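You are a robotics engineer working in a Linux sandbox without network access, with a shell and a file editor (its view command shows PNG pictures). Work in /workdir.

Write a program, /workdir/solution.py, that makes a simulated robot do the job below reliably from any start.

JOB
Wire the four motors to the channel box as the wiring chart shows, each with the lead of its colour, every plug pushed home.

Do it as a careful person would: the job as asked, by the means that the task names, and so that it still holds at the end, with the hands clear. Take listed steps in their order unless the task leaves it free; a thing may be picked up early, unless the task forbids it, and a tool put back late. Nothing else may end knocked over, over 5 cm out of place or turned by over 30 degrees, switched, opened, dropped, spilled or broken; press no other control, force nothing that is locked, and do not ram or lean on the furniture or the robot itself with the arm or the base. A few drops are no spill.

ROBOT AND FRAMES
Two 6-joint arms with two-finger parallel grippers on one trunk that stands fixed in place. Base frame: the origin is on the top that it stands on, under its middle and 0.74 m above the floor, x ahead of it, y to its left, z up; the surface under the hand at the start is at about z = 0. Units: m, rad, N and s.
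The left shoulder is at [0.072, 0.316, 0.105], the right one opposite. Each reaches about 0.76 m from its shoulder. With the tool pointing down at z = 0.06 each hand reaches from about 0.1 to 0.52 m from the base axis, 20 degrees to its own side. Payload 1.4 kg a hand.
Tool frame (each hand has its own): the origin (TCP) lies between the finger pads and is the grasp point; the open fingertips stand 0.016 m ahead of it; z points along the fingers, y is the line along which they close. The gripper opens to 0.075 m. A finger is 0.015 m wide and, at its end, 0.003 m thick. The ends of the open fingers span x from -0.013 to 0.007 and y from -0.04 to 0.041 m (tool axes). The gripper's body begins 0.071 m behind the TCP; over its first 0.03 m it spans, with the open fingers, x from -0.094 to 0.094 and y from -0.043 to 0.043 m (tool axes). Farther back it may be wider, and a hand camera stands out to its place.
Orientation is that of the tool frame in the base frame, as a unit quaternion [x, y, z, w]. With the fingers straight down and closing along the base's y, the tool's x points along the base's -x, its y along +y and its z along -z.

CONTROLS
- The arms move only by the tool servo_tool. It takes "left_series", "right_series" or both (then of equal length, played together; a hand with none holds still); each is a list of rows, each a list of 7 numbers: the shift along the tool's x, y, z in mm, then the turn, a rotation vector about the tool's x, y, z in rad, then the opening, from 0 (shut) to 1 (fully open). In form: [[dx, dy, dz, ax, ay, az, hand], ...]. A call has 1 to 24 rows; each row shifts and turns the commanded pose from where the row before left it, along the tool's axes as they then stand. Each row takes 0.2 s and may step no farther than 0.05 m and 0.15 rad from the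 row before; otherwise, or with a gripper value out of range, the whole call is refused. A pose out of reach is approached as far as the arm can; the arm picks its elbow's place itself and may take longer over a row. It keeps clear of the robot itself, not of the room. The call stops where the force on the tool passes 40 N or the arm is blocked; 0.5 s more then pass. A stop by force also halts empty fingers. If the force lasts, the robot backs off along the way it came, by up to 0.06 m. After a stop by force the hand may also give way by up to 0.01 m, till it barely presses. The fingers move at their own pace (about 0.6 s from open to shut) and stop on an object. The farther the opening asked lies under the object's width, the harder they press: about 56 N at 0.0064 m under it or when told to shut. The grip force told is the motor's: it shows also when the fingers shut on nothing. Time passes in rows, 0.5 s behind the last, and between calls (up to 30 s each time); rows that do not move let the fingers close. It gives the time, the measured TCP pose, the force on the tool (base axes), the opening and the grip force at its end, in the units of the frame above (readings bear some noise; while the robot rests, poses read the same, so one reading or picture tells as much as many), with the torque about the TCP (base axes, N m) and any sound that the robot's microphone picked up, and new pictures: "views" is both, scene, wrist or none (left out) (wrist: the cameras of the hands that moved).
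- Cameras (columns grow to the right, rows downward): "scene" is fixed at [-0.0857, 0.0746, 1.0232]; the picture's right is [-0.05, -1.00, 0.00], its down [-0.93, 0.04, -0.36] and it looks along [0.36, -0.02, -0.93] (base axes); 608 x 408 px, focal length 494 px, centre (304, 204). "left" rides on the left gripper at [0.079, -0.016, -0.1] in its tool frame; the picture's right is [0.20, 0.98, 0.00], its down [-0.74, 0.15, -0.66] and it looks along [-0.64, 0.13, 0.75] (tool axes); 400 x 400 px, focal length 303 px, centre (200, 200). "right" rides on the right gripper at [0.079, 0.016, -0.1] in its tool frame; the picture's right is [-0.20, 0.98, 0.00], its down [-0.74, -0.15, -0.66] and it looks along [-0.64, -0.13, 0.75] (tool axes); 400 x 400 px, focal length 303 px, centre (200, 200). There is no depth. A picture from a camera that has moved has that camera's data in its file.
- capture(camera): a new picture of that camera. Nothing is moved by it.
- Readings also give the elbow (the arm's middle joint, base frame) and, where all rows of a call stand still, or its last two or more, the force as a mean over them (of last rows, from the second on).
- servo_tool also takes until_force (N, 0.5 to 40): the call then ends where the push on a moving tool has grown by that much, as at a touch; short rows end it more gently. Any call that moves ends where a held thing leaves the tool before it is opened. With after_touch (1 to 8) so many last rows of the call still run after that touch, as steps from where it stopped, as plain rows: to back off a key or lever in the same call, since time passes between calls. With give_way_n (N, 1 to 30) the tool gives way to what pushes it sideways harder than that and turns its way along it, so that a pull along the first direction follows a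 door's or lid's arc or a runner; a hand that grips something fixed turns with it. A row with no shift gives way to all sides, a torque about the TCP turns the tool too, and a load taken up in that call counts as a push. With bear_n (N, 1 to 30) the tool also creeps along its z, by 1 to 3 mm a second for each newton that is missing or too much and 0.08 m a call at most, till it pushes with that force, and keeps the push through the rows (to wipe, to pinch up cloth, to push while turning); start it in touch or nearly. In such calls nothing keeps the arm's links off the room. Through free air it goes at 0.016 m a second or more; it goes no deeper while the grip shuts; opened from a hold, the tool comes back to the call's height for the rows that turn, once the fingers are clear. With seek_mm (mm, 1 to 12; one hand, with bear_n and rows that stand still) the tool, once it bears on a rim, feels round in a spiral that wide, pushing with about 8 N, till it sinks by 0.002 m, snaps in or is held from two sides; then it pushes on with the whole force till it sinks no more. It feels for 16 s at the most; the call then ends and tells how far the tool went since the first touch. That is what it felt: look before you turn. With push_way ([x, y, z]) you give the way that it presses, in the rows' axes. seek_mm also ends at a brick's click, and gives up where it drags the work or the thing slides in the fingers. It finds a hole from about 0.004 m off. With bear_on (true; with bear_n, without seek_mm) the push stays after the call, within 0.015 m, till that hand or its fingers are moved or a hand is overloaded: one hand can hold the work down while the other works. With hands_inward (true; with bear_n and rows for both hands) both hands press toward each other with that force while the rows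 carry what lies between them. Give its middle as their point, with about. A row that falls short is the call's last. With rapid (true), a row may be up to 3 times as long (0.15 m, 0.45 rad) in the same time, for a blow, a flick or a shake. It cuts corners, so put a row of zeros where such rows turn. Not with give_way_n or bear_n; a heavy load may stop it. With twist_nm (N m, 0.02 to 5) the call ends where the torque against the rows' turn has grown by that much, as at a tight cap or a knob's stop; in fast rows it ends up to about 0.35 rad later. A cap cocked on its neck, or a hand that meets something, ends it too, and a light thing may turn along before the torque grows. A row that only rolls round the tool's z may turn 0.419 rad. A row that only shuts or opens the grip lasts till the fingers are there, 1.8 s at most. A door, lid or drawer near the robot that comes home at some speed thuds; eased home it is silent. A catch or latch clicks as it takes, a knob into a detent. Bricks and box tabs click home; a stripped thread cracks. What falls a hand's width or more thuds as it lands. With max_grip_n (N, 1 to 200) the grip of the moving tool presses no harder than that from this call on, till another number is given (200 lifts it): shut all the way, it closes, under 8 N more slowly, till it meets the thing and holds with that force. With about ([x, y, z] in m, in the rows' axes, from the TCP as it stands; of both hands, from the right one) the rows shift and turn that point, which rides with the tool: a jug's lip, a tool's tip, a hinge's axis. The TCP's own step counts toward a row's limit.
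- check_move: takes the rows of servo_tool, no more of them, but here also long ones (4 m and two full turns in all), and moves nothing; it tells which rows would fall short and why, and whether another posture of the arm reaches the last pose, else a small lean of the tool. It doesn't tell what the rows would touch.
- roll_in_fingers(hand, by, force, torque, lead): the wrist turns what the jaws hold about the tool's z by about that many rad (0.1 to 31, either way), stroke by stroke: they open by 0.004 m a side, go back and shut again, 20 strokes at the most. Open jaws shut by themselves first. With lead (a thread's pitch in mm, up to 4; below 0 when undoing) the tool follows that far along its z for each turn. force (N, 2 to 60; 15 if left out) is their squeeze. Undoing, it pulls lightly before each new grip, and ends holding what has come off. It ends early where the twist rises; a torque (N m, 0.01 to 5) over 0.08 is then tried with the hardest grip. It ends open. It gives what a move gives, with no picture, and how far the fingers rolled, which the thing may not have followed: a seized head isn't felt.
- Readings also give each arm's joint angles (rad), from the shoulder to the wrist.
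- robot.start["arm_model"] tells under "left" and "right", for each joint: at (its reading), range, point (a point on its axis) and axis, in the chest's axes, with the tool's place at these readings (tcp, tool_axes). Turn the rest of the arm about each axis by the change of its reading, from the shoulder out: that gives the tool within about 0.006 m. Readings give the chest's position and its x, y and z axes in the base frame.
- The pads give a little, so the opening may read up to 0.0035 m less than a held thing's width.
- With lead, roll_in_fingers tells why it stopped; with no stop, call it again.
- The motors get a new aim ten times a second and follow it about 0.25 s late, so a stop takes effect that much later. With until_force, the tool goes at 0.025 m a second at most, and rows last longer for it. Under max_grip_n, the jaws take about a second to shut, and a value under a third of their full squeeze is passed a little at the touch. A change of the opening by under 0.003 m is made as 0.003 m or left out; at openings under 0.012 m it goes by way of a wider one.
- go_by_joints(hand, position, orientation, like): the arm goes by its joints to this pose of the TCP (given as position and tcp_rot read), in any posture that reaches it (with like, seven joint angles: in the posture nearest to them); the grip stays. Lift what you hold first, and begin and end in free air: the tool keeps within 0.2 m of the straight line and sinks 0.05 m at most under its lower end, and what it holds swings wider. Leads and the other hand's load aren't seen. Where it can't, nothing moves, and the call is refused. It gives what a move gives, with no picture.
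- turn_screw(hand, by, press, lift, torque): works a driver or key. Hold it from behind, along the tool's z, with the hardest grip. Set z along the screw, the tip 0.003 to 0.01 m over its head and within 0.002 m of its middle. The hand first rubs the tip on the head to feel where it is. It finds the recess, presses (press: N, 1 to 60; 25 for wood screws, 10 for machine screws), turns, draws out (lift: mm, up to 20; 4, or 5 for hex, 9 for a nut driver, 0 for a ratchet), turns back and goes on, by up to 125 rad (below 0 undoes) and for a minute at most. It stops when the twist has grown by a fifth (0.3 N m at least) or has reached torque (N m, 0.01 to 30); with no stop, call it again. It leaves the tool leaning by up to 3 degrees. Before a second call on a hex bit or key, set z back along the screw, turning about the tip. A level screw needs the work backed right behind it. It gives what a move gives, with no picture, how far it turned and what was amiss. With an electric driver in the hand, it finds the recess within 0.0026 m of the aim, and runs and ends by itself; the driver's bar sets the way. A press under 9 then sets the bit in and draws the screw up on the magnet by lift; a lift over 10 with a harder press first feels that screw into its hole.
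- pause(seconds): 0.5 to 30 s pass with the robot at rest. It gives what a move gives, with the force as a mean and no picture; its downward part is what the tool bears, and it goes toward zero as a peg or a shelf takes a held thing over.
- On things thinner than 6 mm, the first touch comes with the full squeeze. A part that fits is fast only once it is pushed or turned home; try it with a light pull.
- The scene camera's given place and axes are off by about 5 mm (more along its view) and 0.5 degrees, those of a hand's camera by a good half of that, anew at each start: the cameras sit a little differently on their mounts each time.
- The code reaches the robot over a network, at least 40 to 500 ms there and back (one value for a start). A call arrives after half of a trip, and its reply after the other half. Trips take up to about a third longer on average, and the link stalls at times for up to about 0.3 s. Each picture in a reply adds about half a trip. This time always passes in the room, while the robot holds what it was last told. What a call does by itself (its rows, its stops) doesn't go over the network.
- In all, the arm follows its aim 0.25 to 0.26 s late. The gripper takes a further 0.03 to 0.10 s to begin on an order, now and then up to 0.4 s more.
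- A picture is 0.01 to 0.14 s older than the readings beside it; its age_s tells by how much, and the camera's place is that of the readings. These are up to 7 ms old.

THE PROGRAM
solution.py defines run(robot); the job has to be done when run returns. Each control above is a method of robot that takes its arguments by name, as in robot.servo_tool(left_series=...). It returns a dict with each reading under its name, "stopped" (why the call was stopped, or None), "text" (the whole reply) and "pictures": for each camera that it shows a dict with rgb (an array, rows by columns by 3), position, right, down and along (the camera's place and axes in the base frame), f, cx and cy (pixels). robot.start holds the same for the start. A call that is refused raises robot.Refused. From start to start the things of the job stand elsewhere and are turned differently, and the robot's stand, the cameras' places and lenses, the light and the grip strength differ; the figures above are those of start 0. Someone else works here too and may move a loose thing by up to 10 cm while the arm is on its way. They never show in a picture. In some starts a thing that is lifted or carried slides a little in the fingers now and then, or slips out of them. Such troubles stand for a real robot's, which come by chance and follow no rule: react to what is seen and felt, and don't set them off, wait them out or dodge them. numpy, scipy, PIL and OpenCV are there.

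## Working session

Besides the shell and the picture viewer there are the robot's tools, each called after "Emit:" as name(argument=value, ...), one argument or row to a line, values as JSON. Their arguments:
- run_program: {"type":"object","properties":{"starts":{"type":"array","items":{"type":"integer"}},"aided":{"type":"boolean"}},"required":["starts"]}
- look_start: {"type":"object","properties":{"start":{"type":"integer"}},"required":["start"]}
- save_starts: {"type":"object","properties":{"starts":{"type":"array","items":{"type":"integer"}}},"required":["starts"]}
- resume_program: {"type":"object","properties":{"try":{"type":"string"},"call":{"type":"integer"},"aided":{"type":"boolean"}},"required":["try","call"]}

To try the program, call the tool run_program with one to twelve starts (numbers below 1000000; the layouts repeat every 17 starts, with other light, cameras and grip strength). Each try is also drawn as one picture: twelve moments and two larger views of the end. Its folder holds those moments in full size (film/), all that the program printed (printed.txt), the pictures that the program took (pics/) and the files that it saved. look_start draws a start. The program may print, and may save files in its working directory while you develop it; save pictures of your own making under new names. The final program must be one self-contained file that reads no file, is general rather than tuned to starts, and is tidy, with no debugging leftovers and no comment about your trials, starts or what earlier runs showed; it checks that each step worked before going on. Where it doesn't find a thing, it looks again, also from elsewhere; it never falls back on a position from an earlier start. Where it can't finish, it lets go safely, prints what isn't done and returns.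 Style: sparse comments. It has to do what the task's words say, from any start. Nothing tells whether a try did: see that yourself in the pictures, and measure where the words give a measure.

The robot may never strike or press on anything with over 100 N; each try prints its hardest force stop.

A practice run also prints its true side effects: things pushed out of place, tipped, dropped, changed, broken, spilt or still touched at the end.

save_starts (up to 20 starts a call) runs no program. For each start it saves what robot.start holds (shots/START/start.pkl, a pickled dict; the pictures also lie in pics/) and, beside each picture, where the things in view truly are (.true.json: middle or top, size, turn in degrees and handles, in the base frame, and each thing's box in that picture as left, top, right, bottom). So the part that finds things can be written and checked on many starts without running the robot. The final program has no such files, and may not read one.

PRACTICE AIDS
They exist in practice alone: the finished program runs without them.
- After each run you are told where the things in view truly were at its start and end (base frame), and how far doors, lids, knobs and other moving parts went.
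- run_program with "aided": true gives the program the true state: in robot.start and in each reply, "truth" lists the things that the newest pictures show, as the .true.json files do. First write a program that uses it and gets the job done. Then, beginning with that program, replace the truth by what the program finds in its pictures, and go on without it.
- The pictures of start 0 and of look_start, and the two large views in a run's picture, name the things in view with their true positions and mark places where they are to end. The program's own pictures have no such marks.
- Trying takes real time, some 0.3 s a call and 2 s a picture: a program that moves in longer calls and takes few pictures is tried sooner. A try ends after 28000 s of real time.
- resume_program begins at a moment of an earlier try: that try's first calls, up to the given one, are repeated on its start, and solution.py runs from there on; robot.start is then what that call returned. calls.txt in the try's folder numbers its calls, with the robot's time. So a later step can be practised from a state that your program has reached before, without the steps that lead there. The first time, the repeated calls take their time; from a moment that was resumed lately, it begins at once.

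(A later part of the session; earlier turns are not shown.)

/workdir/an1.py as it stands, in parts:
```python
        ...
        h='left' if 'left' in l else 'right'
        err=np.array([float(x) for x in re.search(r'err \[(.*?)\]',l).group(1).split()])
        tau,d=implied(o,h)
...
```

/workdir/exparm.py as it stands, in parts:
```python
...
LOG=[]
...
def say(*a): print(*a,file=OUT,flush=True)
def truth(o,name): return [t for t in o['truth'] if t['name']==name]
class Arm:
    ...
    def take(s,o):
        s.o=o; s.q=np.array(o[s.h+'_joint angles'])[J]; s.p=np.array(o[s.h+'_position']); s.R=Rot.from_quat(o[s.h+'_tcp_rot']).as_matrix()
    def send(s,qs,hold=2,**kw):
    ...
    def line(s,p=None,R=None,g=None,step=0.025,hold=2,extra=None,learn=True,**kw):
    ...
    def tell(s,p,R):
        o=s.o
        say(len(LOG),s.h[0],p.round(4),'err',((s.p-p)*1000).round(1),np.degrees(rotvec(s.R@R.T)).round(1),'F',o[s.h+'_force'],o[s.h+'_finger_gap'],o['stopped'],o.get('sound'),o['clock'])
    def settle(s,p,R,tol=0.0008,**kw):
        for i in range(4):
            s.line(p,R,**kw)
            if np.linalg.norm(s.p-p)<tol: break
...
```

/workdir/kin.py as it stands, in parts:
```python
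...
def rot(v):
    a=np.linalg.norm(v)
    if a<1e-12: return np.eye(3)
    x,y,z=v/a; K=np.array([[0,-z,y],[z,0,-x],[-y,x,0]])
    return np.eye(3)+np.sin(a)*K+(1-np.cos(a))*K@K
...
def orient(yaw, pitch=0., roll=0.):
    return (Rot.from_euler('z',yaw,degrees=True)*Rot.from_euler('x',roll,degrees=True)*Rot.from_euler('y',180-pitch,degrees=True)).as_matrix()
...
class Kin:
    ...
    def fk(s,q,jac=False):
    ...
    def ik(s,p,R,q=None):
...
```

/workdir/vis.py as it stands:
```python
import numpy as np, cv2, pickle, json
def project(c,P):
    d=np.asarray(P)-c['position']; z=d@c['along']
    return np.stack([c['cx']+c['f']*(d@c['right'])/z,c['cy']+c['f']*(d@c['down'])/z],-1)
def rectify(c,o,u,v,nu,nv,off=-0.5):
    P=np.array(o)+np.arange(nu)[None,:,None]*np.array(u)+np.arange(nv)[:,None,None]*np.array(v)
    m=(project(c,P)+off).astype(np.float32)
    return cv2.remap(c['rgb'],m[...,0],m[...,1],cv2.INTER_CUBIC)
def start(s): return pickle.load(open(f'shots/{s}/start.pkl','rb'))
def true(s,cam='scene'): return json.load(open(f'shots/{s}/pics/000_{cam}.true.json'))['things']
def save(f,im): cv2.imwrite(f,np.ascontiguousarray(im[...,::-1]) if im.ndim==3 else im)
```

Emit:
resume_program(
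  try="007_start7",
  call=33,
  aided=true,
)

```text
start 7: the program ran to its end; ended at 79 s after 18 calls; force stops 0; side effects: red lead b is still touched; picture: runs/008_start7/film.png
truly, at the start (base frame, m): blue lead middle [0.226, 0.173, 0.01]; blue plug middle [0.197, 0.279, 0.006], turned 28.0 degrees; blue plug middle [0.236, 0.284, 0.006], turned 15.0 degrees; red lead middle [0.275, -0.139, 0.01]; red plug middle [0.259, -0.03, 0.006], turned 20.0 degrees; red plug middle [0.299, -0.03, 0.006], turned 8.0 degrees; green lead middle [0.304, 0.077, 0.01]; green plug middle [0.283, 0.184, 0.006], turned 23.0 degrees; green plug middle [0.322, 0.186, 0.006], turned 11.0 degrees; black lead middle [0.219, -0.145, 0.01]; black plug middle [0.183, -0.041, 0.006], turned 31.0 degrees; black plug middle [0.223, -0.034, 0.006], turned 18.0 degrees; teal club t-shirt middle [0.319, -0.531, 0.032], its own corners (two of the hem, then the upper outer ends) [[0.315, -0.452, 0.001], [0.323, -0.524, 0.001], [0.221, -0.58, 0.001], [0.396, -0.476, 0.001]], the middle of its top edge [0.297, -0.615, 0.005], 20% lying open; motor test rig middle [0.445, 0.0, 0.045], turned -90.0 degrees; wiring chart middle [0.6, 0.0, 0.133], turned -90.0 degrees
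truly, at the end (base frame, m): blue lead middle [0.226, 0.173, 0.01]; blue plug middle [0.197, 0.279, 0.006], turned 28.0 degrees; blue plug middle [0.236, 0.284, 0.006], turned 15.0 degrees; red lead middle [0.241, -0.185, 0.012]; red plug middle [0.257, -0.053, 0.006], turned -2.0 degrees; red plug middle [0.381, -0.205, 0.009], turned 167.0 degrees; green lead middle [0.304, 0.077, 0.01]; green plug middle [0.283, 0.184, 0.006], turned 23.0 degrees; green plug middle [0.322, 0.186, 0.006], turned 11.0 degrees; black lead middle [0.217, -0.145, 0.009]; black plug middle [0.183, -0.041, 0.006], turned 33.0 degrees; black plug middle [0.223, -0.034, 0.006], turned 18.0 degrees; motor test rig middle [0.446, 0.0, 0.045], turned -90.0 degrees; wiring chart middle [0.6, 0.0, 0.133], turned -90.0 degrees; teal club t-shirt middle [0.319, -0.531, 0.032], its own corners (two of the hem, then the upper outer ends) [[0.315, -0.452, 0.001], [0.323, -0.524, 0.001], [0.221, -0.58, 0.001], [0.396, -0.476, 0.001]], the middle of its top edge [0.297, -0.615, 0.005], 20% lying open
```

```bash
cd /workdir; d=$(ls -d runs/* | tail -1); cat $d/out.txt | cut -c1-250
```

```text
True dict_keys(['stopped', 'text', 'clock', 'left_position', 'left_tcp_rot', 'left_force', 'left_wrist_torque', 'left_finger_gap', 'left_grasp_force', 'left_joint angles', 'left_elbow', 'right_position', 'right_tcp_rot', 'right_force', 'right_wrist_t
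2 r [ 0.3438 -0.207   0.0375] err [-6.3 -2.7 -8.4] [-1.   1.4  0.4] F [6.4, 0.9, 0.2] 0.0108 None None 52.9
2 r [ 0.3388 -0.204   0.0385] err [-1.7 -2.5 -7.8] [-0.6  1.2  0.4] F [3.4, -0.2, -3.7] 0.0108 None None 53.9
     truth [[0.352, -0.209, 0.016]] [([0.445, 0.0, 0.045], -90.0)] [0.05, -0.03, 0.09] []
3 r [ 0.3518 -0.204   0.0385] err [-0.8  0.3 -2.6] [-0.2  0.4  0.1] F [-8.0, -1.6, -1.2] 0.0108 None None 56.0
     truth [[0.365, -0.204, 0.022]] [([0.445, 0.0, 0.045], -90.0)] [-0.09, 0.08, -0.15] []
4 r [ 0.3608 -0.204   0.0385] err [-1.3 -1.8 -2.2] [0.1 0.4 0.1] F [-7.1, -0.8, -0.3] 0.0108 None None 58.1
     truth [[0.374, -0.207, 0.023]] [([0.445, 0.0, 0.045], -90.0)] [-0.1, 0.09, -0.13] []
5 r [ 0.3638 -0.204   0.0385] err [-1.3 -1.2 -1.8] [0.1 0.4 0.1] F [-8.3, -1.4, -0.8] 0.0108 None None 59.5
     truth [[0.377, -0.206, 0.023]] [([0.445, 0.0, 0.045], -90.0)] [-0.08, 0.13, -0.11] []
6 r [ 0.3638 -0.204   0.0385] err [ 1.8 -0.7 -1. ] [ 0.1  0.1 -0.1] F [-8.7, -0.5, -1.6] 0.0108 None None 61.0
     truth [[0.38, -0.205, 0.024]] [([0.445, 0.0, 0.045], -90.0)] [-0.1, 0.1, -0.12] []
7 r [ 0.3638 -0.204   0.0385] err [ 2.3 -0.9 -2.6] [0.1 0.8 0.2] F [-10.2, -1.2, -2.1] 0.0108 None None 62.5
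     truth [[0.38, -0.205, 0.022]] [([0.446, 0.0, 0.045], -90.0)] [-0.02, -0.14, -0.15] []
8 r [ 0.3638 -0.204   0.0385] err [ 2.8 -0.6 -3.2] [0.1 1.2 0.2] F [-10.3, -1.0, -1.9] 0.0108 None None 63.9
     truth [[0.38, -0.205, 0.021]] [([0.446, 0.0, 0.045], -90.0)] [-0.02, -0.16, -0.11] []
9 r [ 0.3638 -0.204   0.0385] err [ 3.1 -0.4 -4.9] [0.2 1.8 0.5] F [-10.4, -1.5, -1.6] 0.0108 None None 65.4
     truth [[0.38, -0.205, 0.02]] [([0.446, 0.0, 0.045], -90.0)] [0.0, -0.17, -0.15] []
10 r [ 0.3638 -0.204   0.0385] err [ 3.5 -0.4 -6.3] [0.1 2.8 0.6] F [-12.2, -1.1, -1.6] 0.0108 None None 66.8
     truth [[0.38, -0.204, 0.018]] [([0.446, 0.0, 0.045], -90.0)] [0.01, -0.17, -0.12] []
11 r [ 0.3638 -0.204   0.0385] err [ 3.9 -0.5 -7.2] [0.1 3.3 0.7] F [-12.0, -0.8, -0.9] 0.0108 None None 68.3
     truth [[0.38, -0.204, 0.017]] [([0.446, 0.0, 0.045], -90.0)] [-0.03, -0.18, -0.12] []
12 r [ 0.3638 -0.204   0.0385] err [ 4.1 -0.3 -8.5] [-0.1  3.9  0.8] F [-12.5, -1.9, -1.6] 0.0108 None None 69.8
     truth [[0.38, -0.204, 0.015]] [([0.446, 0.0, 0.045], -90.0)] [-0.02, -0.16, -0.11] []
13 r [ 0.3638 -0.204   0.0385] err [ 4.5 -0.7 -9.8] [0.1 4.5 1.1] F [-13.3, -1.7, -1.2] 0.0108 None None 71.2
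     truth [[0.38, -0.204, 0.014]] [([0.446, 0.0, 0.045], -90.0)] [0.03, -0.16, -0.17] []
14 r [ 0.3638 -0.204   0.0385] err [ 4.8 -0.7 -9.4] [-0.1  5.2  1.1] F [-14.2, -0.9, 0.1] 0.0108 None None 72.7
     truth [[0.38, -0.204, 0.014]] [([0.446, 0.0, 0.045], -90.0)] [-0.02, -0.19, -0.11] []
15 r [ 0.3638 -0.204   0.0385] err [  5.1  -1.  -11.6] [0.  5.9 1.2] F [-14.4, -1.2, -1.0] 0.0108 None None 74.1
     truth [] [([0.446, 0.0, 0.045], -90.0)] [-0.03, -0.14, -0.1] []
16 r [ 0.3638 -0.204   0.0385] err [  5.3  -1.1 -11.4] [0.  6.4 1.2] F [-13.8, -0.7, -1.3] 0.0108 None None 75.5
     truth [] [([0.446, 0.0, 0.045], -90.0)] [0.0, -0.14, -0.07] []
17 r [ 0.3638 -0.204   0.0385] err [  5.6  -1.4 -13.3] [0.1 7.  1.4] F [-15.7, -0.4, -0.8] 0.0108 None None 77.0
     truth [] [([0.446, 0.0, 0.045], -90.0)] [0.0, -0.14, -0.1] []
18 r [ 0.3638 -0.204   0.0385] err [  5.8  -1.4 -13.8] [0.  7.6 1.5] F [-16.0, -1.2, -1.0] 0.0108 None None 78.5
     truth [] [([0.446, 0.0, 0.045], -90.0)] [-0.04, -0.14, -0.1] []
```

```bash
cd /workdir; python3 -c "
from vis import *
from kin import *
np.set_printoptions(precision=2,suppress=True,linewidth=200)
L=pickle.load(open('runs/008_start7/log.pkl','rb')); k=Kin(start(7),'right')
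q=np.array(L[3]['right_joint angles'])[J]
R=rot(np.radians([1.2,-0.3,2.3]))@orient(0,30)
for i,o in enumerate(L[3:]):
    q=np.array(o['right_joint angles'])[J]; p,Rr,Jm,_=k.fk(q,True)
    if i==0: q0=q+np.array([-8,21,-20,-21,0,-15])*1e-3; p0,R0=k.fk(q0)
    qc=k.ik(p0+[0.003*i,0,0],R0,q)
    F=np.array(o['right_force'])
    t=[(t['centre'],t['tilt'],t['yaw']) for t in o['truth'] if t['name']=='red plug' and t['centre'][0]>0.33]
    if i%2==0 or i<5: print((qc-q)*1000,'JtF',Jm[:3].T@-F,t)
print(Jm)
"
```

```text
[ -8.  21. -20. -21.  -0. -15.] JtF [-0.43 -0.57 -2.41 -1.63  0.23  0.02] [([0.374, -0.207, 0.023], 91, 62.0)]
[ -9.45  20.89 -18.35 -21.92   0.26 -14.  ] JtF [-0.36 -0.8  -3.   -1.98  0.2   0.05] [([0.377, -0.206, 0.023], 91, 61.0)]
[-11.83  22.74 -17.8  -21.68  -0.45 -16.94] JtF [-0.68 -1.05 -3.28 -2.06  0.37  0.01] [([0.38, -0.205, 0.024], 91, 58.0)]
[ -9.14  23.55 -23.35 -23.3    3.88 -14.82] JtF [-0.6  -1.33 -4.   -2.49  0.33  0.04] [([0.38, -0.205, 0.022], 91, 71.0)]
[-12.39  25.32 -24.99 -32.77   3.24 -17.64] JtF [-0.67 -1.27 -3.95 -2.48  0.37  0.03] [([0.38, -0.205, 0.021], 90, 86.0)]
[-13.69  20.75 -25.57 -52.27  14.05 -16.12] JtF [-0.83 -1.35 -4.5  -2.9   0.44  0.02] [([0.38, -0.204, 0.018], 89, 130.0)]
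[-16.75  19.04 -28.52 -70.21  17.98 -18.38] JtF [-0.61 -1.42 -4.7  -3.04  0.33  0.06] [([0.38, -0.204, 0.015], 87, 150.0)]
[-15.59  21.19 -29.86 -91.59  26.02 -14.44] JtF [-1.08 -1.02 -4.66 -3.25  0.56  0.  ] [([0.38, -0.204, 0.014], 86, 159.0)]
[ -15.21   23.22  -36.57 -106.44   33.17  -14.31] JtF [-1.09 -1.44 -4.94 -3.25  0.57 -0.  ] [([0.381, -0.204, 0.012], 85, 163.0)]
[ -15.62   21.13  -40.67 -122.76   37.42  -13.  ] JtF [-1.14 -1.57 -5.66 -3.79  0.59  0.01] [([0.381, -0.205, 0.009], 84, 167.0)]
[[-0.09 -0.08 -0.33 -0.23  0.05 -0.  ]
 [ 0.31 -0.02 -0.1  -0.07 -0.16  0.04]
 [ 0.   -0.3  -0.28 -0.05  0.    0.  ]
 [ 0.   -0.3  -0.3  -0.3  -0.88  0.38]
 [ 0.    0.96  0.96  0.96 -0.27  0.05]
 [ 1.    0.    0.    0.   -0.38 -0.92]]
```

```bash
cd /workdir; cat > an2.py <<'EOF'
from vis import *
from kin import *
import re
np.set_printoptions(precision=2,suppress=True,linewidth=200)
k=Kin(start(7),'right'); D=[]
ls=[l for l in open('runs/006_start7/printed.txt') if not l.startswith('joint')]
num=lambda s:np.array([float(x) for x in s.replace(',',' ').split()])
q=np.array(start(7)['right_joint angles'])[J]
for a,b in zip(ls[::2],ls[1::2]):
    F=num(re.search(r'F \[(.*?)\]',a).group(1)); dq,e=[num(x)/1000 for x in re.findall(r'\[(.*?)\]',b)]
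    q=q+dq; D.append((q,e,F))
L=pickle.load(open('runs/008_start7/log.pkl','rb'))
for i,o in enumerate(L[3:]):
    q=np.array(o['right_joint angles'])[J]
    if i==0: q0=q+np.array([-8,21,-20,-21,0,-15])*1e-3; p0,R0=k.fk(q0)
    D.append((q,k.ik(p0+[0.003*i,0,0],R0,q)-q,np.array(o['right_force'])))
for name,fn in (('pinv',lambda Jm:np.linalg.pinv(Jm[:3].T)),('3x3',lambda Jm:np.c_[np.linalg.inv(Jm[:3,:3].T),np.zeros((3,3))]),('6x6',lambda Jm:np.linalg.inv(Jm.T)[:3])):
    A=np.vstack([-fn(k.fk(q,True)[2])*e for q,e,F in D]); b=np.concatenate([F for q,e,F in D])
    K=np.linalg.lstsq(A,b,rcond=None)[0]; print(name,K,np.std(A@K-b))
EOF
python3 an2.py
```

```text
pinv [ 73.93  27.67 182.4    7.56  -3.64  42.8 ] 1.6960723237202557
3x3 [62.91 16.63 69.33  0.    0.    0.  ] 2.4738575733362964
6x6 [49.1  56.21 56.8   4.65 -4.79  6.23] 1.0435651108317088
```

```bash
cd /workdir; cat > e7.py <<'EOF'
def rep(o):
    say('     truth',[(t['centre'],t['tilt']) for t in truth(o,'red plug') if t['centre'][0]>0.33],[(t['centre'],t['yaw']) for t in truth(o,'motor test rig')],o['right_wrist_torque'],[l for l in o['text'].split('\n') if not l.startswith(('left','right','chest','clock'))])
def run(robot):
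  try:
    A=Arm(robot,'right'); LOG.append(robot.start); A.g=0
    R=rot(np.radians([1.2,-0.3,2.3]))@orient(0,30); p=np.array([0.3656,-0.2047,0.0385])
    A.line(A.p+[-0.02,0,0],R)
    o=robot.go_by_joints(hand='right',position=list(p+[-0.025,0,0]),orientation=list(Rot.from_matrix(R).as_quat())); A.take(o); A.cp=p+[-0.025,0,0]; A.cR=R; A.tell(A.cp,R); rep(o)
    d=np.array([8,21,20,21,18,15])*1e-3; A.up=d.copy(); A.dn=-d
    A.settle(p+[-0.012,0,0],R,step=0.005)
    rep(A.line(p+[-0.002,0,0],R,step=0.005,views='wrist'))
    o=robot.servo_tool(right_series=[[0]*7]*4,bear_n=15,seek_mm=4,push_way=[float(x) for x in A.cR.T@[1,0,0]],views='both'); A.take(o); A.tell(p,R); rep(o); LOG.append(o)
  finally:
    pickle.dump(LOG,open('log.pkl','wb'))
EOF
cat kin.py exparm.py e7.py > solution.py
```

```text
(no output)
```

Emit:
resume_program(
  try="007_start7",
  call=33,
  aided=true,
)

```text
start 7: the program ran to its end; ended at 75 s after 8 calls; force stops 0; side effects: red lead b is still touched; picture: runs/009_start7/film.png
truly, at the start (base frame, m): blue lead middle [0.226, 0.173, 0.01]; blue plug middle [0.197, 0.279, 0.006], turned 28.0 degrees; blue plug middle [0.236, 0.284, 0.006], turned 15.0 degrees; red lead middle [0.275, -0.139, 0.01]; red plug middle [0.259, -0.03, 0.006], turned 20.0 degrees; red plug middle [0.299, -0.03, 0.006], turned 8.0 degrees; green lead middle [0.304, 0.077, 0.01]; green plug middle [0.283, 0.184, 0.006], turned 23.0 degrees; green plug middle [0.322, 0.186, 0.006], turned 11.0 degrees; black lead middle [0.219, -0.145, 0.01]; black plug middle [0.183, -0.041, 0.006], turned 31.0 degrees; black plug middle [0.223, -0.034, 0.006], turned 18.0 degrees; teal club t-shirt middle [0.319, -0.531, 0.032], its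 own corners (two of the hem, then the upper outer ends) [[0.315, -0.452, 0.001], [0.323, -0.524, 0.001], [0.221, -0.58, 0.001], [0.396, -0.476, 0.001]], the middle of its top edge [0.297, -0.615, 0.005], 20% lying open; motor test rig middle [0.445, 0.0, 0.045], turned -90.0 degrees; wiring chart middle [0.6, 0.0, 0.133], turned -90.0 degrees
truly, at the end (base frame, m): blue lead middle [0.226, 0.173, 0.01]; blue plug middle [0.197, 0.279, 0.006], turned 28.0 degrees; blue plug middle [0.236, 0.284, 0.006], turned 15.0 degrees; red lead middle [0.242, -0.186, 0.014]; red plug middle [0.257, -0.053, 0.006], turned -9.0 degrees; red plug middle [0.381, -0.206, 0.013], turned 179.0 degrees; green lead middle [0.304, 0.077, 0.01]; green plug middle [0.283, 0.184, 0.006], turned 23.0 degrees; green plug middle [0.322, 0.186, 0.006], turned 11.0 degrees; black lead middle [0.217, -0.145, 0.009]; black plug middle [0.183, -0.041, 0.006], turned 33.0 degrees; black plug middle [0.223, -0.034, 0.006], turned 15.0 degrees; motor test rig middle [0.446, 0.0, 0.045], turned -90.0 degrees; wiring chart middle [0.6, 0.0, 0.133], turned -90.0 degrees; teal club t-shirt middle [0.319, -0.531, 0.032], its own corners (two of the hem, then the upper outer ends) [[0.315, -0.452, 0.001], [0.323, -0.524, 0.001], [0.221, -0.58, 0.001], [0.396, -0.476, 0.001]], the middle of its top edge [0.297, -0.615, 0.005], 20% lying open
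```

```bash
cd /workdir; d=$(ls -d runs/* | tail -1); cat $d/out.txt | cut -c1-450
```

```text
2 r [ 0.344  -0.207   0.0374] err [-6.3 -2.9 -8.3] [-1.   1.4  0.5] F [8.1, 0.9, -1.1] 0.0108 None None 52.9
2 r [ 0.3406 -0.2047  0.0385] err [-3.1 -3.3 -9.2] [-0.9  1.5  0.3] F [2.2, -0.7, -4.2] 0.0108 None None 53.9
     truth [([0.352, -0.21, 0.015], 90)] [([0.445, 0.0, 0.045], -90.0)] [0.0, -0.05, 0.08] []
3 r [ 0.3536 -0.2047  0.0385] err [-0.1 -0.3 -2.5] [-0.1  0.5  0. ] F [-8.1, -0.5, -1.6] 0.0108 None None 56.0
4 r [ 0.3536 -0.2047  0.0385] err [-1.   0.8 -2.2] [-0.2  0.4  0.1] F [5.7, 1.5, -1.3] 0.0108 None None 57.6
5 r [ 0.3536 -0.2047  0.0385] err [-0.2 -0.2 -1.5] [-0.   0.3  0. ] F [1.6, 1.7, -3.6] 0.0108 None None 59.1
6 r [ 0.3536 -0.2047  0.0385] err [-0.1  1.   0.2] [0.  0.  0.2] F [4.8, 0.8, -2.4] 0.0108 None None 60.6
7 r [ 0.3636 -0.2047  0.0385] err [-3.1 -0.5 -0.8] [-0.   0.3  0.4] F [-8.2, -1.5, -1.3] 0.0108 None None 62.6
     truth [([0.375, -0.206, 0.024], 91)] [([0.445, 0.0, 0.045], -90.0)] [-0.09, 0.11, -0.15] []
7 r [ 0.3656 -0.2047  0.0385] err [ 7.1 -1.8 -9. ] [-1.2 14.2  2.1] F [-18.0, -5.3, -0.3] 0.0108 None None 74.6
     truth [([0.381, -0.206, 0.013], 77)] [([0.446, 0.0, 0.045], -90.0)] [0.11, -0.02, 0.05] ['the right tool went since the first touch: [0.0042, -0.001, -0.0092]']
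```

```bash
cd /workdir; sed -i "s/'F',o\[s.h+'_force'\],/'e',((s.k.ik(s.cp,s.cR,s.q)-s.k.ik(s.p,s.R,s.q))*1000).round().astype(int),'F',o[s.h+'_force'],/" exparm.py; cat > e8.py <<'EOF'
def rep(o):
    say('     truth',[(t['centre'],t['tilt']) for t in truth(o,'red plug') if t['centre'][0]>0.33],[(t['centre'],t['yaw']) for t in truth(o,'motor test rig')],o['right_wrist_torque'],[l for l in o['text'].split('\n') if not l.startswith(('left','right','chest','clock'))])
K=np.array([80,80,80,12,10,10.])
def run(robot):
  try:
    A=Arm(robot,'right'); LOG.append(robot.start); A.g=0
    R=rot(np.radians([1.2,-0.3,2.3]))@orient(0,30); p=np.array([0.3656,-0.2047,0.0385])
    c=p+[-0.05,0,0.02]
    o=robot.go_by_joints(hand='right',position=list(c),orientation=list(Rot.from_matrix(R).as_quat())); A.take(o); A.cp=c; A.cR=R; A.tell(A.cp,R)
    for dz in (0,-0.002,0.002):
        pp=p+[0,0,dz]
        A.line(pp+[-0.03,0,0],R,step=0.01)
        A.line(pp+[-0.012,0,0],R,step=0.005)
        rep(A.line(pp+[-0.001,0,0],R,step=0.003,views='wrist'))
        q=A.qc; Jm=A.k.fk(A.q,True)[2]
        for F in (3,6,10,14,18):
            o=A.send([q+Jm[0]*f/K for f in (F-2,F-1,F)],views='wrist'); A.tell(pp,R); rep(o)
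        A.send([q+Jm[0]*f/K for f in (12,6,0)])
  finally:
    pickle.dump(LOG,open('log.pkl','wb'))
EOF
cat kin.py exparm.py e8.py > solution.py
```

```text
(no output)
```

Emit:
resume_program(
  try="007_start7",
  call=33,
  aided=true,
)

```text
start 7: the program ran to its end; ended at 108 s after 28 calls; force stops 0; side effects: red lead b is still touched; picture: runs/010_start7/film.png
truly, at the start (base frame, m): blue lead middle [0.226, 0.173, 0.01]; blue plug middle [0.197, 0.279, 0.006], turned 28.0 degrees; blue plug middle [0.236, 0.284, 0.006], turned 15.0 degrees; red lead middle [0.275, -0.139, 0.01]; red plug middle [0.259, -0.03, 0.006], turned 20.0 degrees; red plug middle [0.299, -0.03, 0.006], turned 8.0 degrees; green lead middle [0.304, 0.077, 0.01]; green plug middle [0.283, 0.184, 0.006], turned 23.0 degrees; green plug middle [0.322, 0.186, 0.006], turned 11.0 degrees; black lead middle [0.219, -0.145, 0.01]; black plug middle [0.183, -0.041, 0.006], turned 31.0 degrees; black plug middle [0.223, -0.034, 0.006], turned 18.0 degrees; teal club t-shirt middle [0.319, -0.531, 0.032], its own corners (two of the hem, then the upper outer ends) [[0.315, -0.452, 0.001], [0.323, -0.524, 0.001], [0.221, -0.58, 0.001], [0.396, -0.476, 0.001]], the middle of its top edge [0.297, -0.615, 0.005], 20% lying open; motor test rig middle [0.445, 0.0, 0.045], turned -90.0 degrees; wiring chart middle [0.6, 0.0, 0.133], turned -90.0 degrees
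truly, at the end (base frame, m): blue lead middle [0.226, 0.173, 0.01]; blue plug middle [0.197, 0.279, 0.006], turned 28.0 degrees; blue plug middle [0.236, 0.284, 0.006], turned 15.0 degrees; red lead middle [0.242, -0.185, 0.015]; red plug middle [0.257, -0.053, 0.006], turned -6.0 degrees; red plug middle [0.382, -0.206, 0.028], turned 24.0 degrees; green lead middle [0.304, 0.077, 0.01]; green plug middle [0.283, 0.184, 0.006], turned 23.0 degrees; green plug middle [0.322, 0.186, 0.006], turned 11.0 degrees; black lead middle [0.217, -0.145, 0.009]; black plug middle [0.183, -0.041, 0.006], turned 33.0 degrees; black plug middle [0.223, -0.034, 0.006], turned 17.0 degrees; motor test rig middle [0.446, 0.0, 0.045], turned -90.0 degrees; wiring chart middle [0.6, 0.0, 0.133], turned -90.0 degrees; teal club t-shirt middle [0.319, -0.531, 0.032], its own corners (two of the hem, then the upper outer ends) [[0.315, -0.452, 0.001], [0.323, -0.524, 0.001], [0.221, -0.58, 0.001], [0.396, -0.476, 0.001]], the middle of its top edge [0.297, -0.615, 0.005], 20% lying open
```

```bash
cd /workdir; d=$(ls -d runs/* | tail -1); cat $d/out.txt | sed 's/0.0108 None None//; s/ r \[[^]]*\]//' | cut -c1-250
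```

```text
1 err [12.2  5.8  6.8] [ 1.5 -1.9  1.5] e [ 11 -12  22  34  28  26] F [4.8, 0.3, 2.3]  52.4
2 err [-2.9 -1.9 -4.2] [-0.3  0.9  0.1] e [ -5  15  12 -22  21  -7] F [-0.5, 1.8, 3.6]  54.4
3 err [-2.   0.7 -1.9] [-0.2  0.4  0. ] e [-11  15 -23 -24 -21 -20] F [-8.0, -2.1, -1.1]  56.8
4 err [ 0.3 -0.8 -0.5] [-0.2  0.2  0.2] e [ -7  11 -18 -27 -19 -11] F [-6.9, -1.3, -0.5]  59.1
     truth [([0.379, -0.206, 0.025], 91)] [([0.445, 0.0, 0.045], -90.0)] [-0.1, 0.09, -0.14] []
5 err [ 1.6 -0.7  0.7] [-0.2 -0.3  0.1] e [-10   9 -29 -73  -7 -12] F [-8.6, -0.6, -0.3]  61.0
     truth [([0.381, -0.206, 0.025], 91)] [([0.446, 0.0, 0.045], -90.0)] [-0.03, -0.18, -0.1] []
6 err [ 2.2 -1.2  1. ] [-0.2 -0.4  0.1] e [ -11    7  -40 -126    9  -10] F [-11.1, -0.9, -0.7]  62.9
     truth [([0.381, -0.206, 0.025], 91)] [([0.446, 0.0, 0.045], -90.0)] [-0.02, -0.19, -0.11] []
7 err [ 4.5 -1.1  2.5] [-0.1 -0.9 -0. ] e [ -15    4  -52 -194   26  -11] F [-11.7, -1.4, -2.5]  64.8
     truth [([0.382, -0.205, 0.027], 93)] [([0.446, 0.0, 0.045], -90.0)] [-0.05, 0.38, -0.03] []
8 err [ 6.1 -1.   2.9] [-0.1 -1.2 -0.1] e [ -19   -1  -66 -263   45  -13] F [-15.5, -0.5, -3.9]  66.6
     truth [([0.383, -0.205, 0.027], 93)] [([0.446, 0.0, 0.045], -90.0)] [-0.09, 0.32, -0.02] []
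9 err [ 8.3 -1.2  3.3] [-0.1 -1.6 -0.1] e [ -22   -6  -81 -325   63  -11] F [-18.6, -2.5, -6.1]  68.5
     truth [([0.385, -0.205, 0.027], 93)] [([0.446, 0.0, 0.045], -90.0)] [0.03, 0.43, 0.0] []
11 err [ 0.2 -0.2  0.6] [-0.2 -0.1 -0. ] e [  7 -20  17  19  16  16] F [7.8, 1.6, 0.0]  73.2
12 err [-1.4  0.3 -1.2] [-0.2 -0.1  0.1] e [-12  16 -28 -20 -24 -15] F [-8.6, -0.7, -0.8]  75.3
13 err [-0.5  0.5  0.9] [ 0.1 -0.1  0.2] e [-11  19 -25  11 -19 -13] F [-7.2, -0.9, -2.3]  77.7
     truth [([0.379, -0.205, 0.024], 93)] [([0.446, 0.0, 0.045], -90.0)] [-0.01, -0.11, -0.15] []
14 err [ 1.6 -0.4  3.3] [ 0.1 -0.4 -0.1] e [-10  15 -27 -45  -6 -12] F [-8.7, -0.9, -2.8]  79.5
     truth [([0.381, -0.205, 0.027], 94)] [([0.446, 0.0, 0.045], -90.0)] [-0.02, -0.04, -0.12] []
15 err [ 2.5 -0.5  3.9] [ 0.1 -0.4 -0.1] e [ -13   10  -34 -102   10  -11] F [-9.0, -1.0, -2.2]  81.4
     truth [([0.381, -0.205, 0.027], 94)] [([0.446, 0.0, 0.045], -90.0)] [-0.03, 0.15, -0.09] []
16 err [ 4.5 -0.8  4.2] [ 0.1 -0.7 -0.2] e [ -15    4  -47 -169   30  -11] F [-13.6, -1.3, -4.3]  83.2
     truth [([0.382, -0.205, 0.027], 94)] [([0.446, 0.0, 0.045], -90.0)] [0.0, 0.21, -0.05] []
17 err [ 5.7 -0.9  4.6] [ 0.2 -1.  -0.3] e [ -19    1  -63 -236   48  -13] F [-15.2, -0.8, -3.4]  85.1
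     truth [([0.383, -0.205, 0.027], 94)] [([0.446, 0.0, 0.045], -90.0)] [-0.09, 0.22, -0.05] []
18 err [ 8.  -1.2  4.8] [ 0.1 -1.3 -0.4] e [ -22   -7  -75 -303   65  -13] F [-17.5, -1.9, -4.7]  87.0
     truth [([0.384, -0.205, 0.027], 94)] [([0.446, 0.0, 0.045], -90.0)] [0.0, 0.43, 0.01] []
20 err [0.5 0.7 0.9] [ 0.2  0.1 -0.3] e [  7 -23  23  13  18   9] F [8.2, 1.3, 0.4]  91.7
21 err [ 0.1  0.2 -0.1] [-0.1  0.3 -0.1] e [-12  12 -19 -29 -22 -16] F [-7.7, -1.2, -0.7]  93.8
22 err [-0.6 -0.5 -0.1] [-0.1  0.3 -0.1] e [-11  13 -19 -33 -22 -16] F [-6.8, 0.0, -0.6]  96.0
     truth [([0.378, -0.206, 0.027], 93)] [([0.446, 0.0, 0.045], -90.0)] [-0.14, 0.1, -0.11] []
23 err [ 2.  -0.8  1.5] [ 0.2 -0.4 -0. ] e [ -8  11 -29 -75  -2 -10] F [-6.5, -0.2, -0.9]  97.9
     truth [([0.381, -0.206, 0.029], 94)] [([0.446, 0.0, 0.045], -90.0)] [-0.03, -0.03, -0.12] []
24 err [ 2.6 -1.2  1.8] [ 0.2 -0.5 -0. ] e [ -10    9  -40 -128   13   -9] F [-11.5, -0.2, -1.2]  99.7
     truth [([0.381, -0.206, 0.029], 94)] [([0.446, 0.0, 0.045], -90.0)] [-0.14, 0.16, -0.1] []
25 err [ 3.6 -1.3  2.3] [ 0.2 -0.8 -0.3] e [ -15    6  -55 -198   29  -13] F [-14.3, -1.2, -4.3]  101.6
     truth [([0.381, -0.206, 0.029], 93)] [([0.446, 0.0, 0.045], -90.0)] [-0.05, 0.06, -0.09] []
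26 err [ 4.4 -1.7  2.5] [ 0.1 -1.  -0.2] e [ -19    3  -71 -266   49  -10] F [-16.7, -1.7, -3.7]  103.5
     truth [([0.381, -0.206, 0.028], 93)] [([0.446, 0.0, 0.045], -90.0)] [-0.04, 0.19, -0.03] []
27 err [ 5.5 -1.7  2.9] [ 0.1 -1.2 -0.3] e [ -24   -2  -84 -338   66  -12] F [-19.2, -0.6, -5.4]  105.4
     truth [([0.381, -0.206, 0.028], 93)] [([0.446, 0.0, 0.045], -90.0)] [-0.02, 0.16, -0.08] []
```

```bash
cd /workdir; cat > an3.py <<'EOF'
from vis import *
from kin import *
import re
np.set_printoptions(precision=2,suppress=True,linewidth=200)
k=Kin(start(7),'right'); D=[]
num=lambda s:np.array([float(x) for x in s.replace(',',' ').split()])
L=pickle.load(open('runs/010_start7/log.pkl','rb'))
for l in open('runs/010_start7/out.txt'):
    if ' e [' not in l: continue
    o=L[int(l.split()[0])-1]
    if int(l.split()[0])==1: continue
    D.append((np.array(o['right_joint angles'])[J],num(re.search(r' e \[(.*?)\]',l).group(1))/1000,np.array(o['right_force']),np.array(o['right_wrist_torque'])))
for name,fn in (('pinv',lambda Jm:np.linalg.pinv(Jm[:3].T)),('3x3',lambda Jm:np.c_[np.linalg.inv(Jm[:3,:3].T),np.zeros((3,3))]),('6x6',lambda Jm:np.linalg.inv(Jm.T)[:3])):
    A=np.vstack([-fn(k.fk(q,True)[2])*e for q,e,F,T in D]); b=np.concatenate([F for q,e,F,T in D])
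    K=np.linalg.lstsq(A,b,rcond=None)[0]; print(name,K,np.std(A@K-b))
for q,e,F,T in D[:18]:
    Jm=k.fk(q,True)[2]
    print(e*1000,F,T,'6x6',-np.linalg.inv(Jm.T)@(e*[80,80,80,10,10,10]))
EOF
python3 an3.py
```

```text
pinv [ 129.67   15.79  150.91   -2.58  -15.04 -440.51] 0.9454716168796843
3x3 [56.29  5.96 57.25  0.    0.    0.  ] 2.621214869447832
6x6 [49.32 46.16 60.64  6.35 -2.23  3.29] 0.8947536007377236
[ -5.  15.  12. -22.  21.  -7.] [-0.5  1.8  3.6] [ 0.06  0.18 -0.01] 6x6 [-2.3   0.86  5.88 -0.06  0.24 -0.05]
[-11.  15. -23. -24. -21. -20.] [-8.  -2.1 -1.1] [-0.11  0.08 -0.12] 6x6 [-12.11  -0.05  -1.96   0.1   -2.67  -0.27]
[ -7.  11. -18. -27. -19. -11.] [-6.9 -1.3 -0.5] [-0.1   0.09 -0.14] 6x6 [-9.1  -0.4  -1.29  0.06 -1.93 -0.18]
[-10.   9. -29. -73.  -7. -12.] [-8.6 -0.6 -0.3] [-0.03 -0.18 -0.1 ] 6x6 [-11.91  -0.53  -1.94   0.12  -2.13  -0.16]
[ -11.    7.  -40. -126.    9.  -10.] [-11.1  -0.9  -0.7] [-0.02 -0.19 -0.11] 6x6 [-14.5   -1.32  -2.3    0.28  -2.21  -0.08]
[ -15.    4.  -52. -194.   26.  -11.] [-11.7  -1.4  -2.5] [-0.05  0.38 -0.03] 6x6 [-17.43  -1.18  -2.39   0.27  -2.15  -0.08]
[ -19.   -1.  -66. -263.   45.  -13.] [-15.5  -0.5  -3.9] [-0.09  0.32 -0.02] 6x6 [-20.33  -1.02  -3.1    0.29  -2.13  -0.08]
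[ -22.   -6.  -81. -325.   63.  -11.] [-18.6  -2.5  -6.1] [0.03 0.43 0.  ] 6x6 [-23.36  -1.35  -4.28   0.39  -2.26  -0.01]
[  7. -20.  17.  19.  16.  16.] [7.8 1.6 0. ] [ 0.09 -0.11  0.14] 6x6 [11.58  1.48  0.25 -0.35  2.48  0.13]
[-12.  16. -28. -20. -24. -15.] [-8.6 -0.7 -0.8] [-0.13  0.09 -0.14] 6x6 [-13.77  -0.56  -3.04   0.19  -3.19  -0.2 ]
[-11.  19. -25.  11. -19. -13.] [-7.2 -0.9 -2.3] [-0.01 -0.11 -0.15] 6x6 [-13.6   -0.97  -3.38   0.38  -3.48  -0.13]
[-10.  15. -27. -45.  -6. -12.] [-8.7 -0.9 -2.8] [-0.02 -0.04 -0.12] 6x6 [-13.    -1.08  -1.96   0.31  -2.66  -0.11]
[ -13.   10.  -34. -102.   10.  -11.] [-9.  -1.  -2.2] [-0.03  0.15 -0.09] 6x6 [-13.84  -0.5   -1.67   0.2   -2.22  -0.11]
[ -15.    4.  -47. -169.   30.  -11.] [-13.6  -1.3  -4.3] [ 0.    0.21 -0.05] 6x6 [-15.95  -0.77  -2.39   0.28  -2.05  -0.07]
[ -19.    1.  -63. -236.   48.  -13.] [-15.2  -0.8  -3.4] [-0.09  0.22 -0.05] 6x6 [-19.99  -1.03  -3.32   0.38  -2.33  -0.04]
[ -22.   -7.  -75. -303.   65.  -13.] [-17.5  -1.9  -4.7] [0.   0.43 0.01] 6x6 [-21.35  -0.69  -4.08   0.33  -1.99  -0.04]
[  7. -23.  23.  13.  18.   9.] [8.2 1.3 0.4] [ 0.1  -0.11  0.11] 6x6 [13.79  2.73  1.76 -0.6   3.2   0.01]
[-12.  12. -19. -29. -22. -16.] [-7.7 -1.2 -0.7] [-0.12  0.13 -0.13] 6x6 [-10.25   0.96  -1.42  -0.16  -2.15  -0.3 ]
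```

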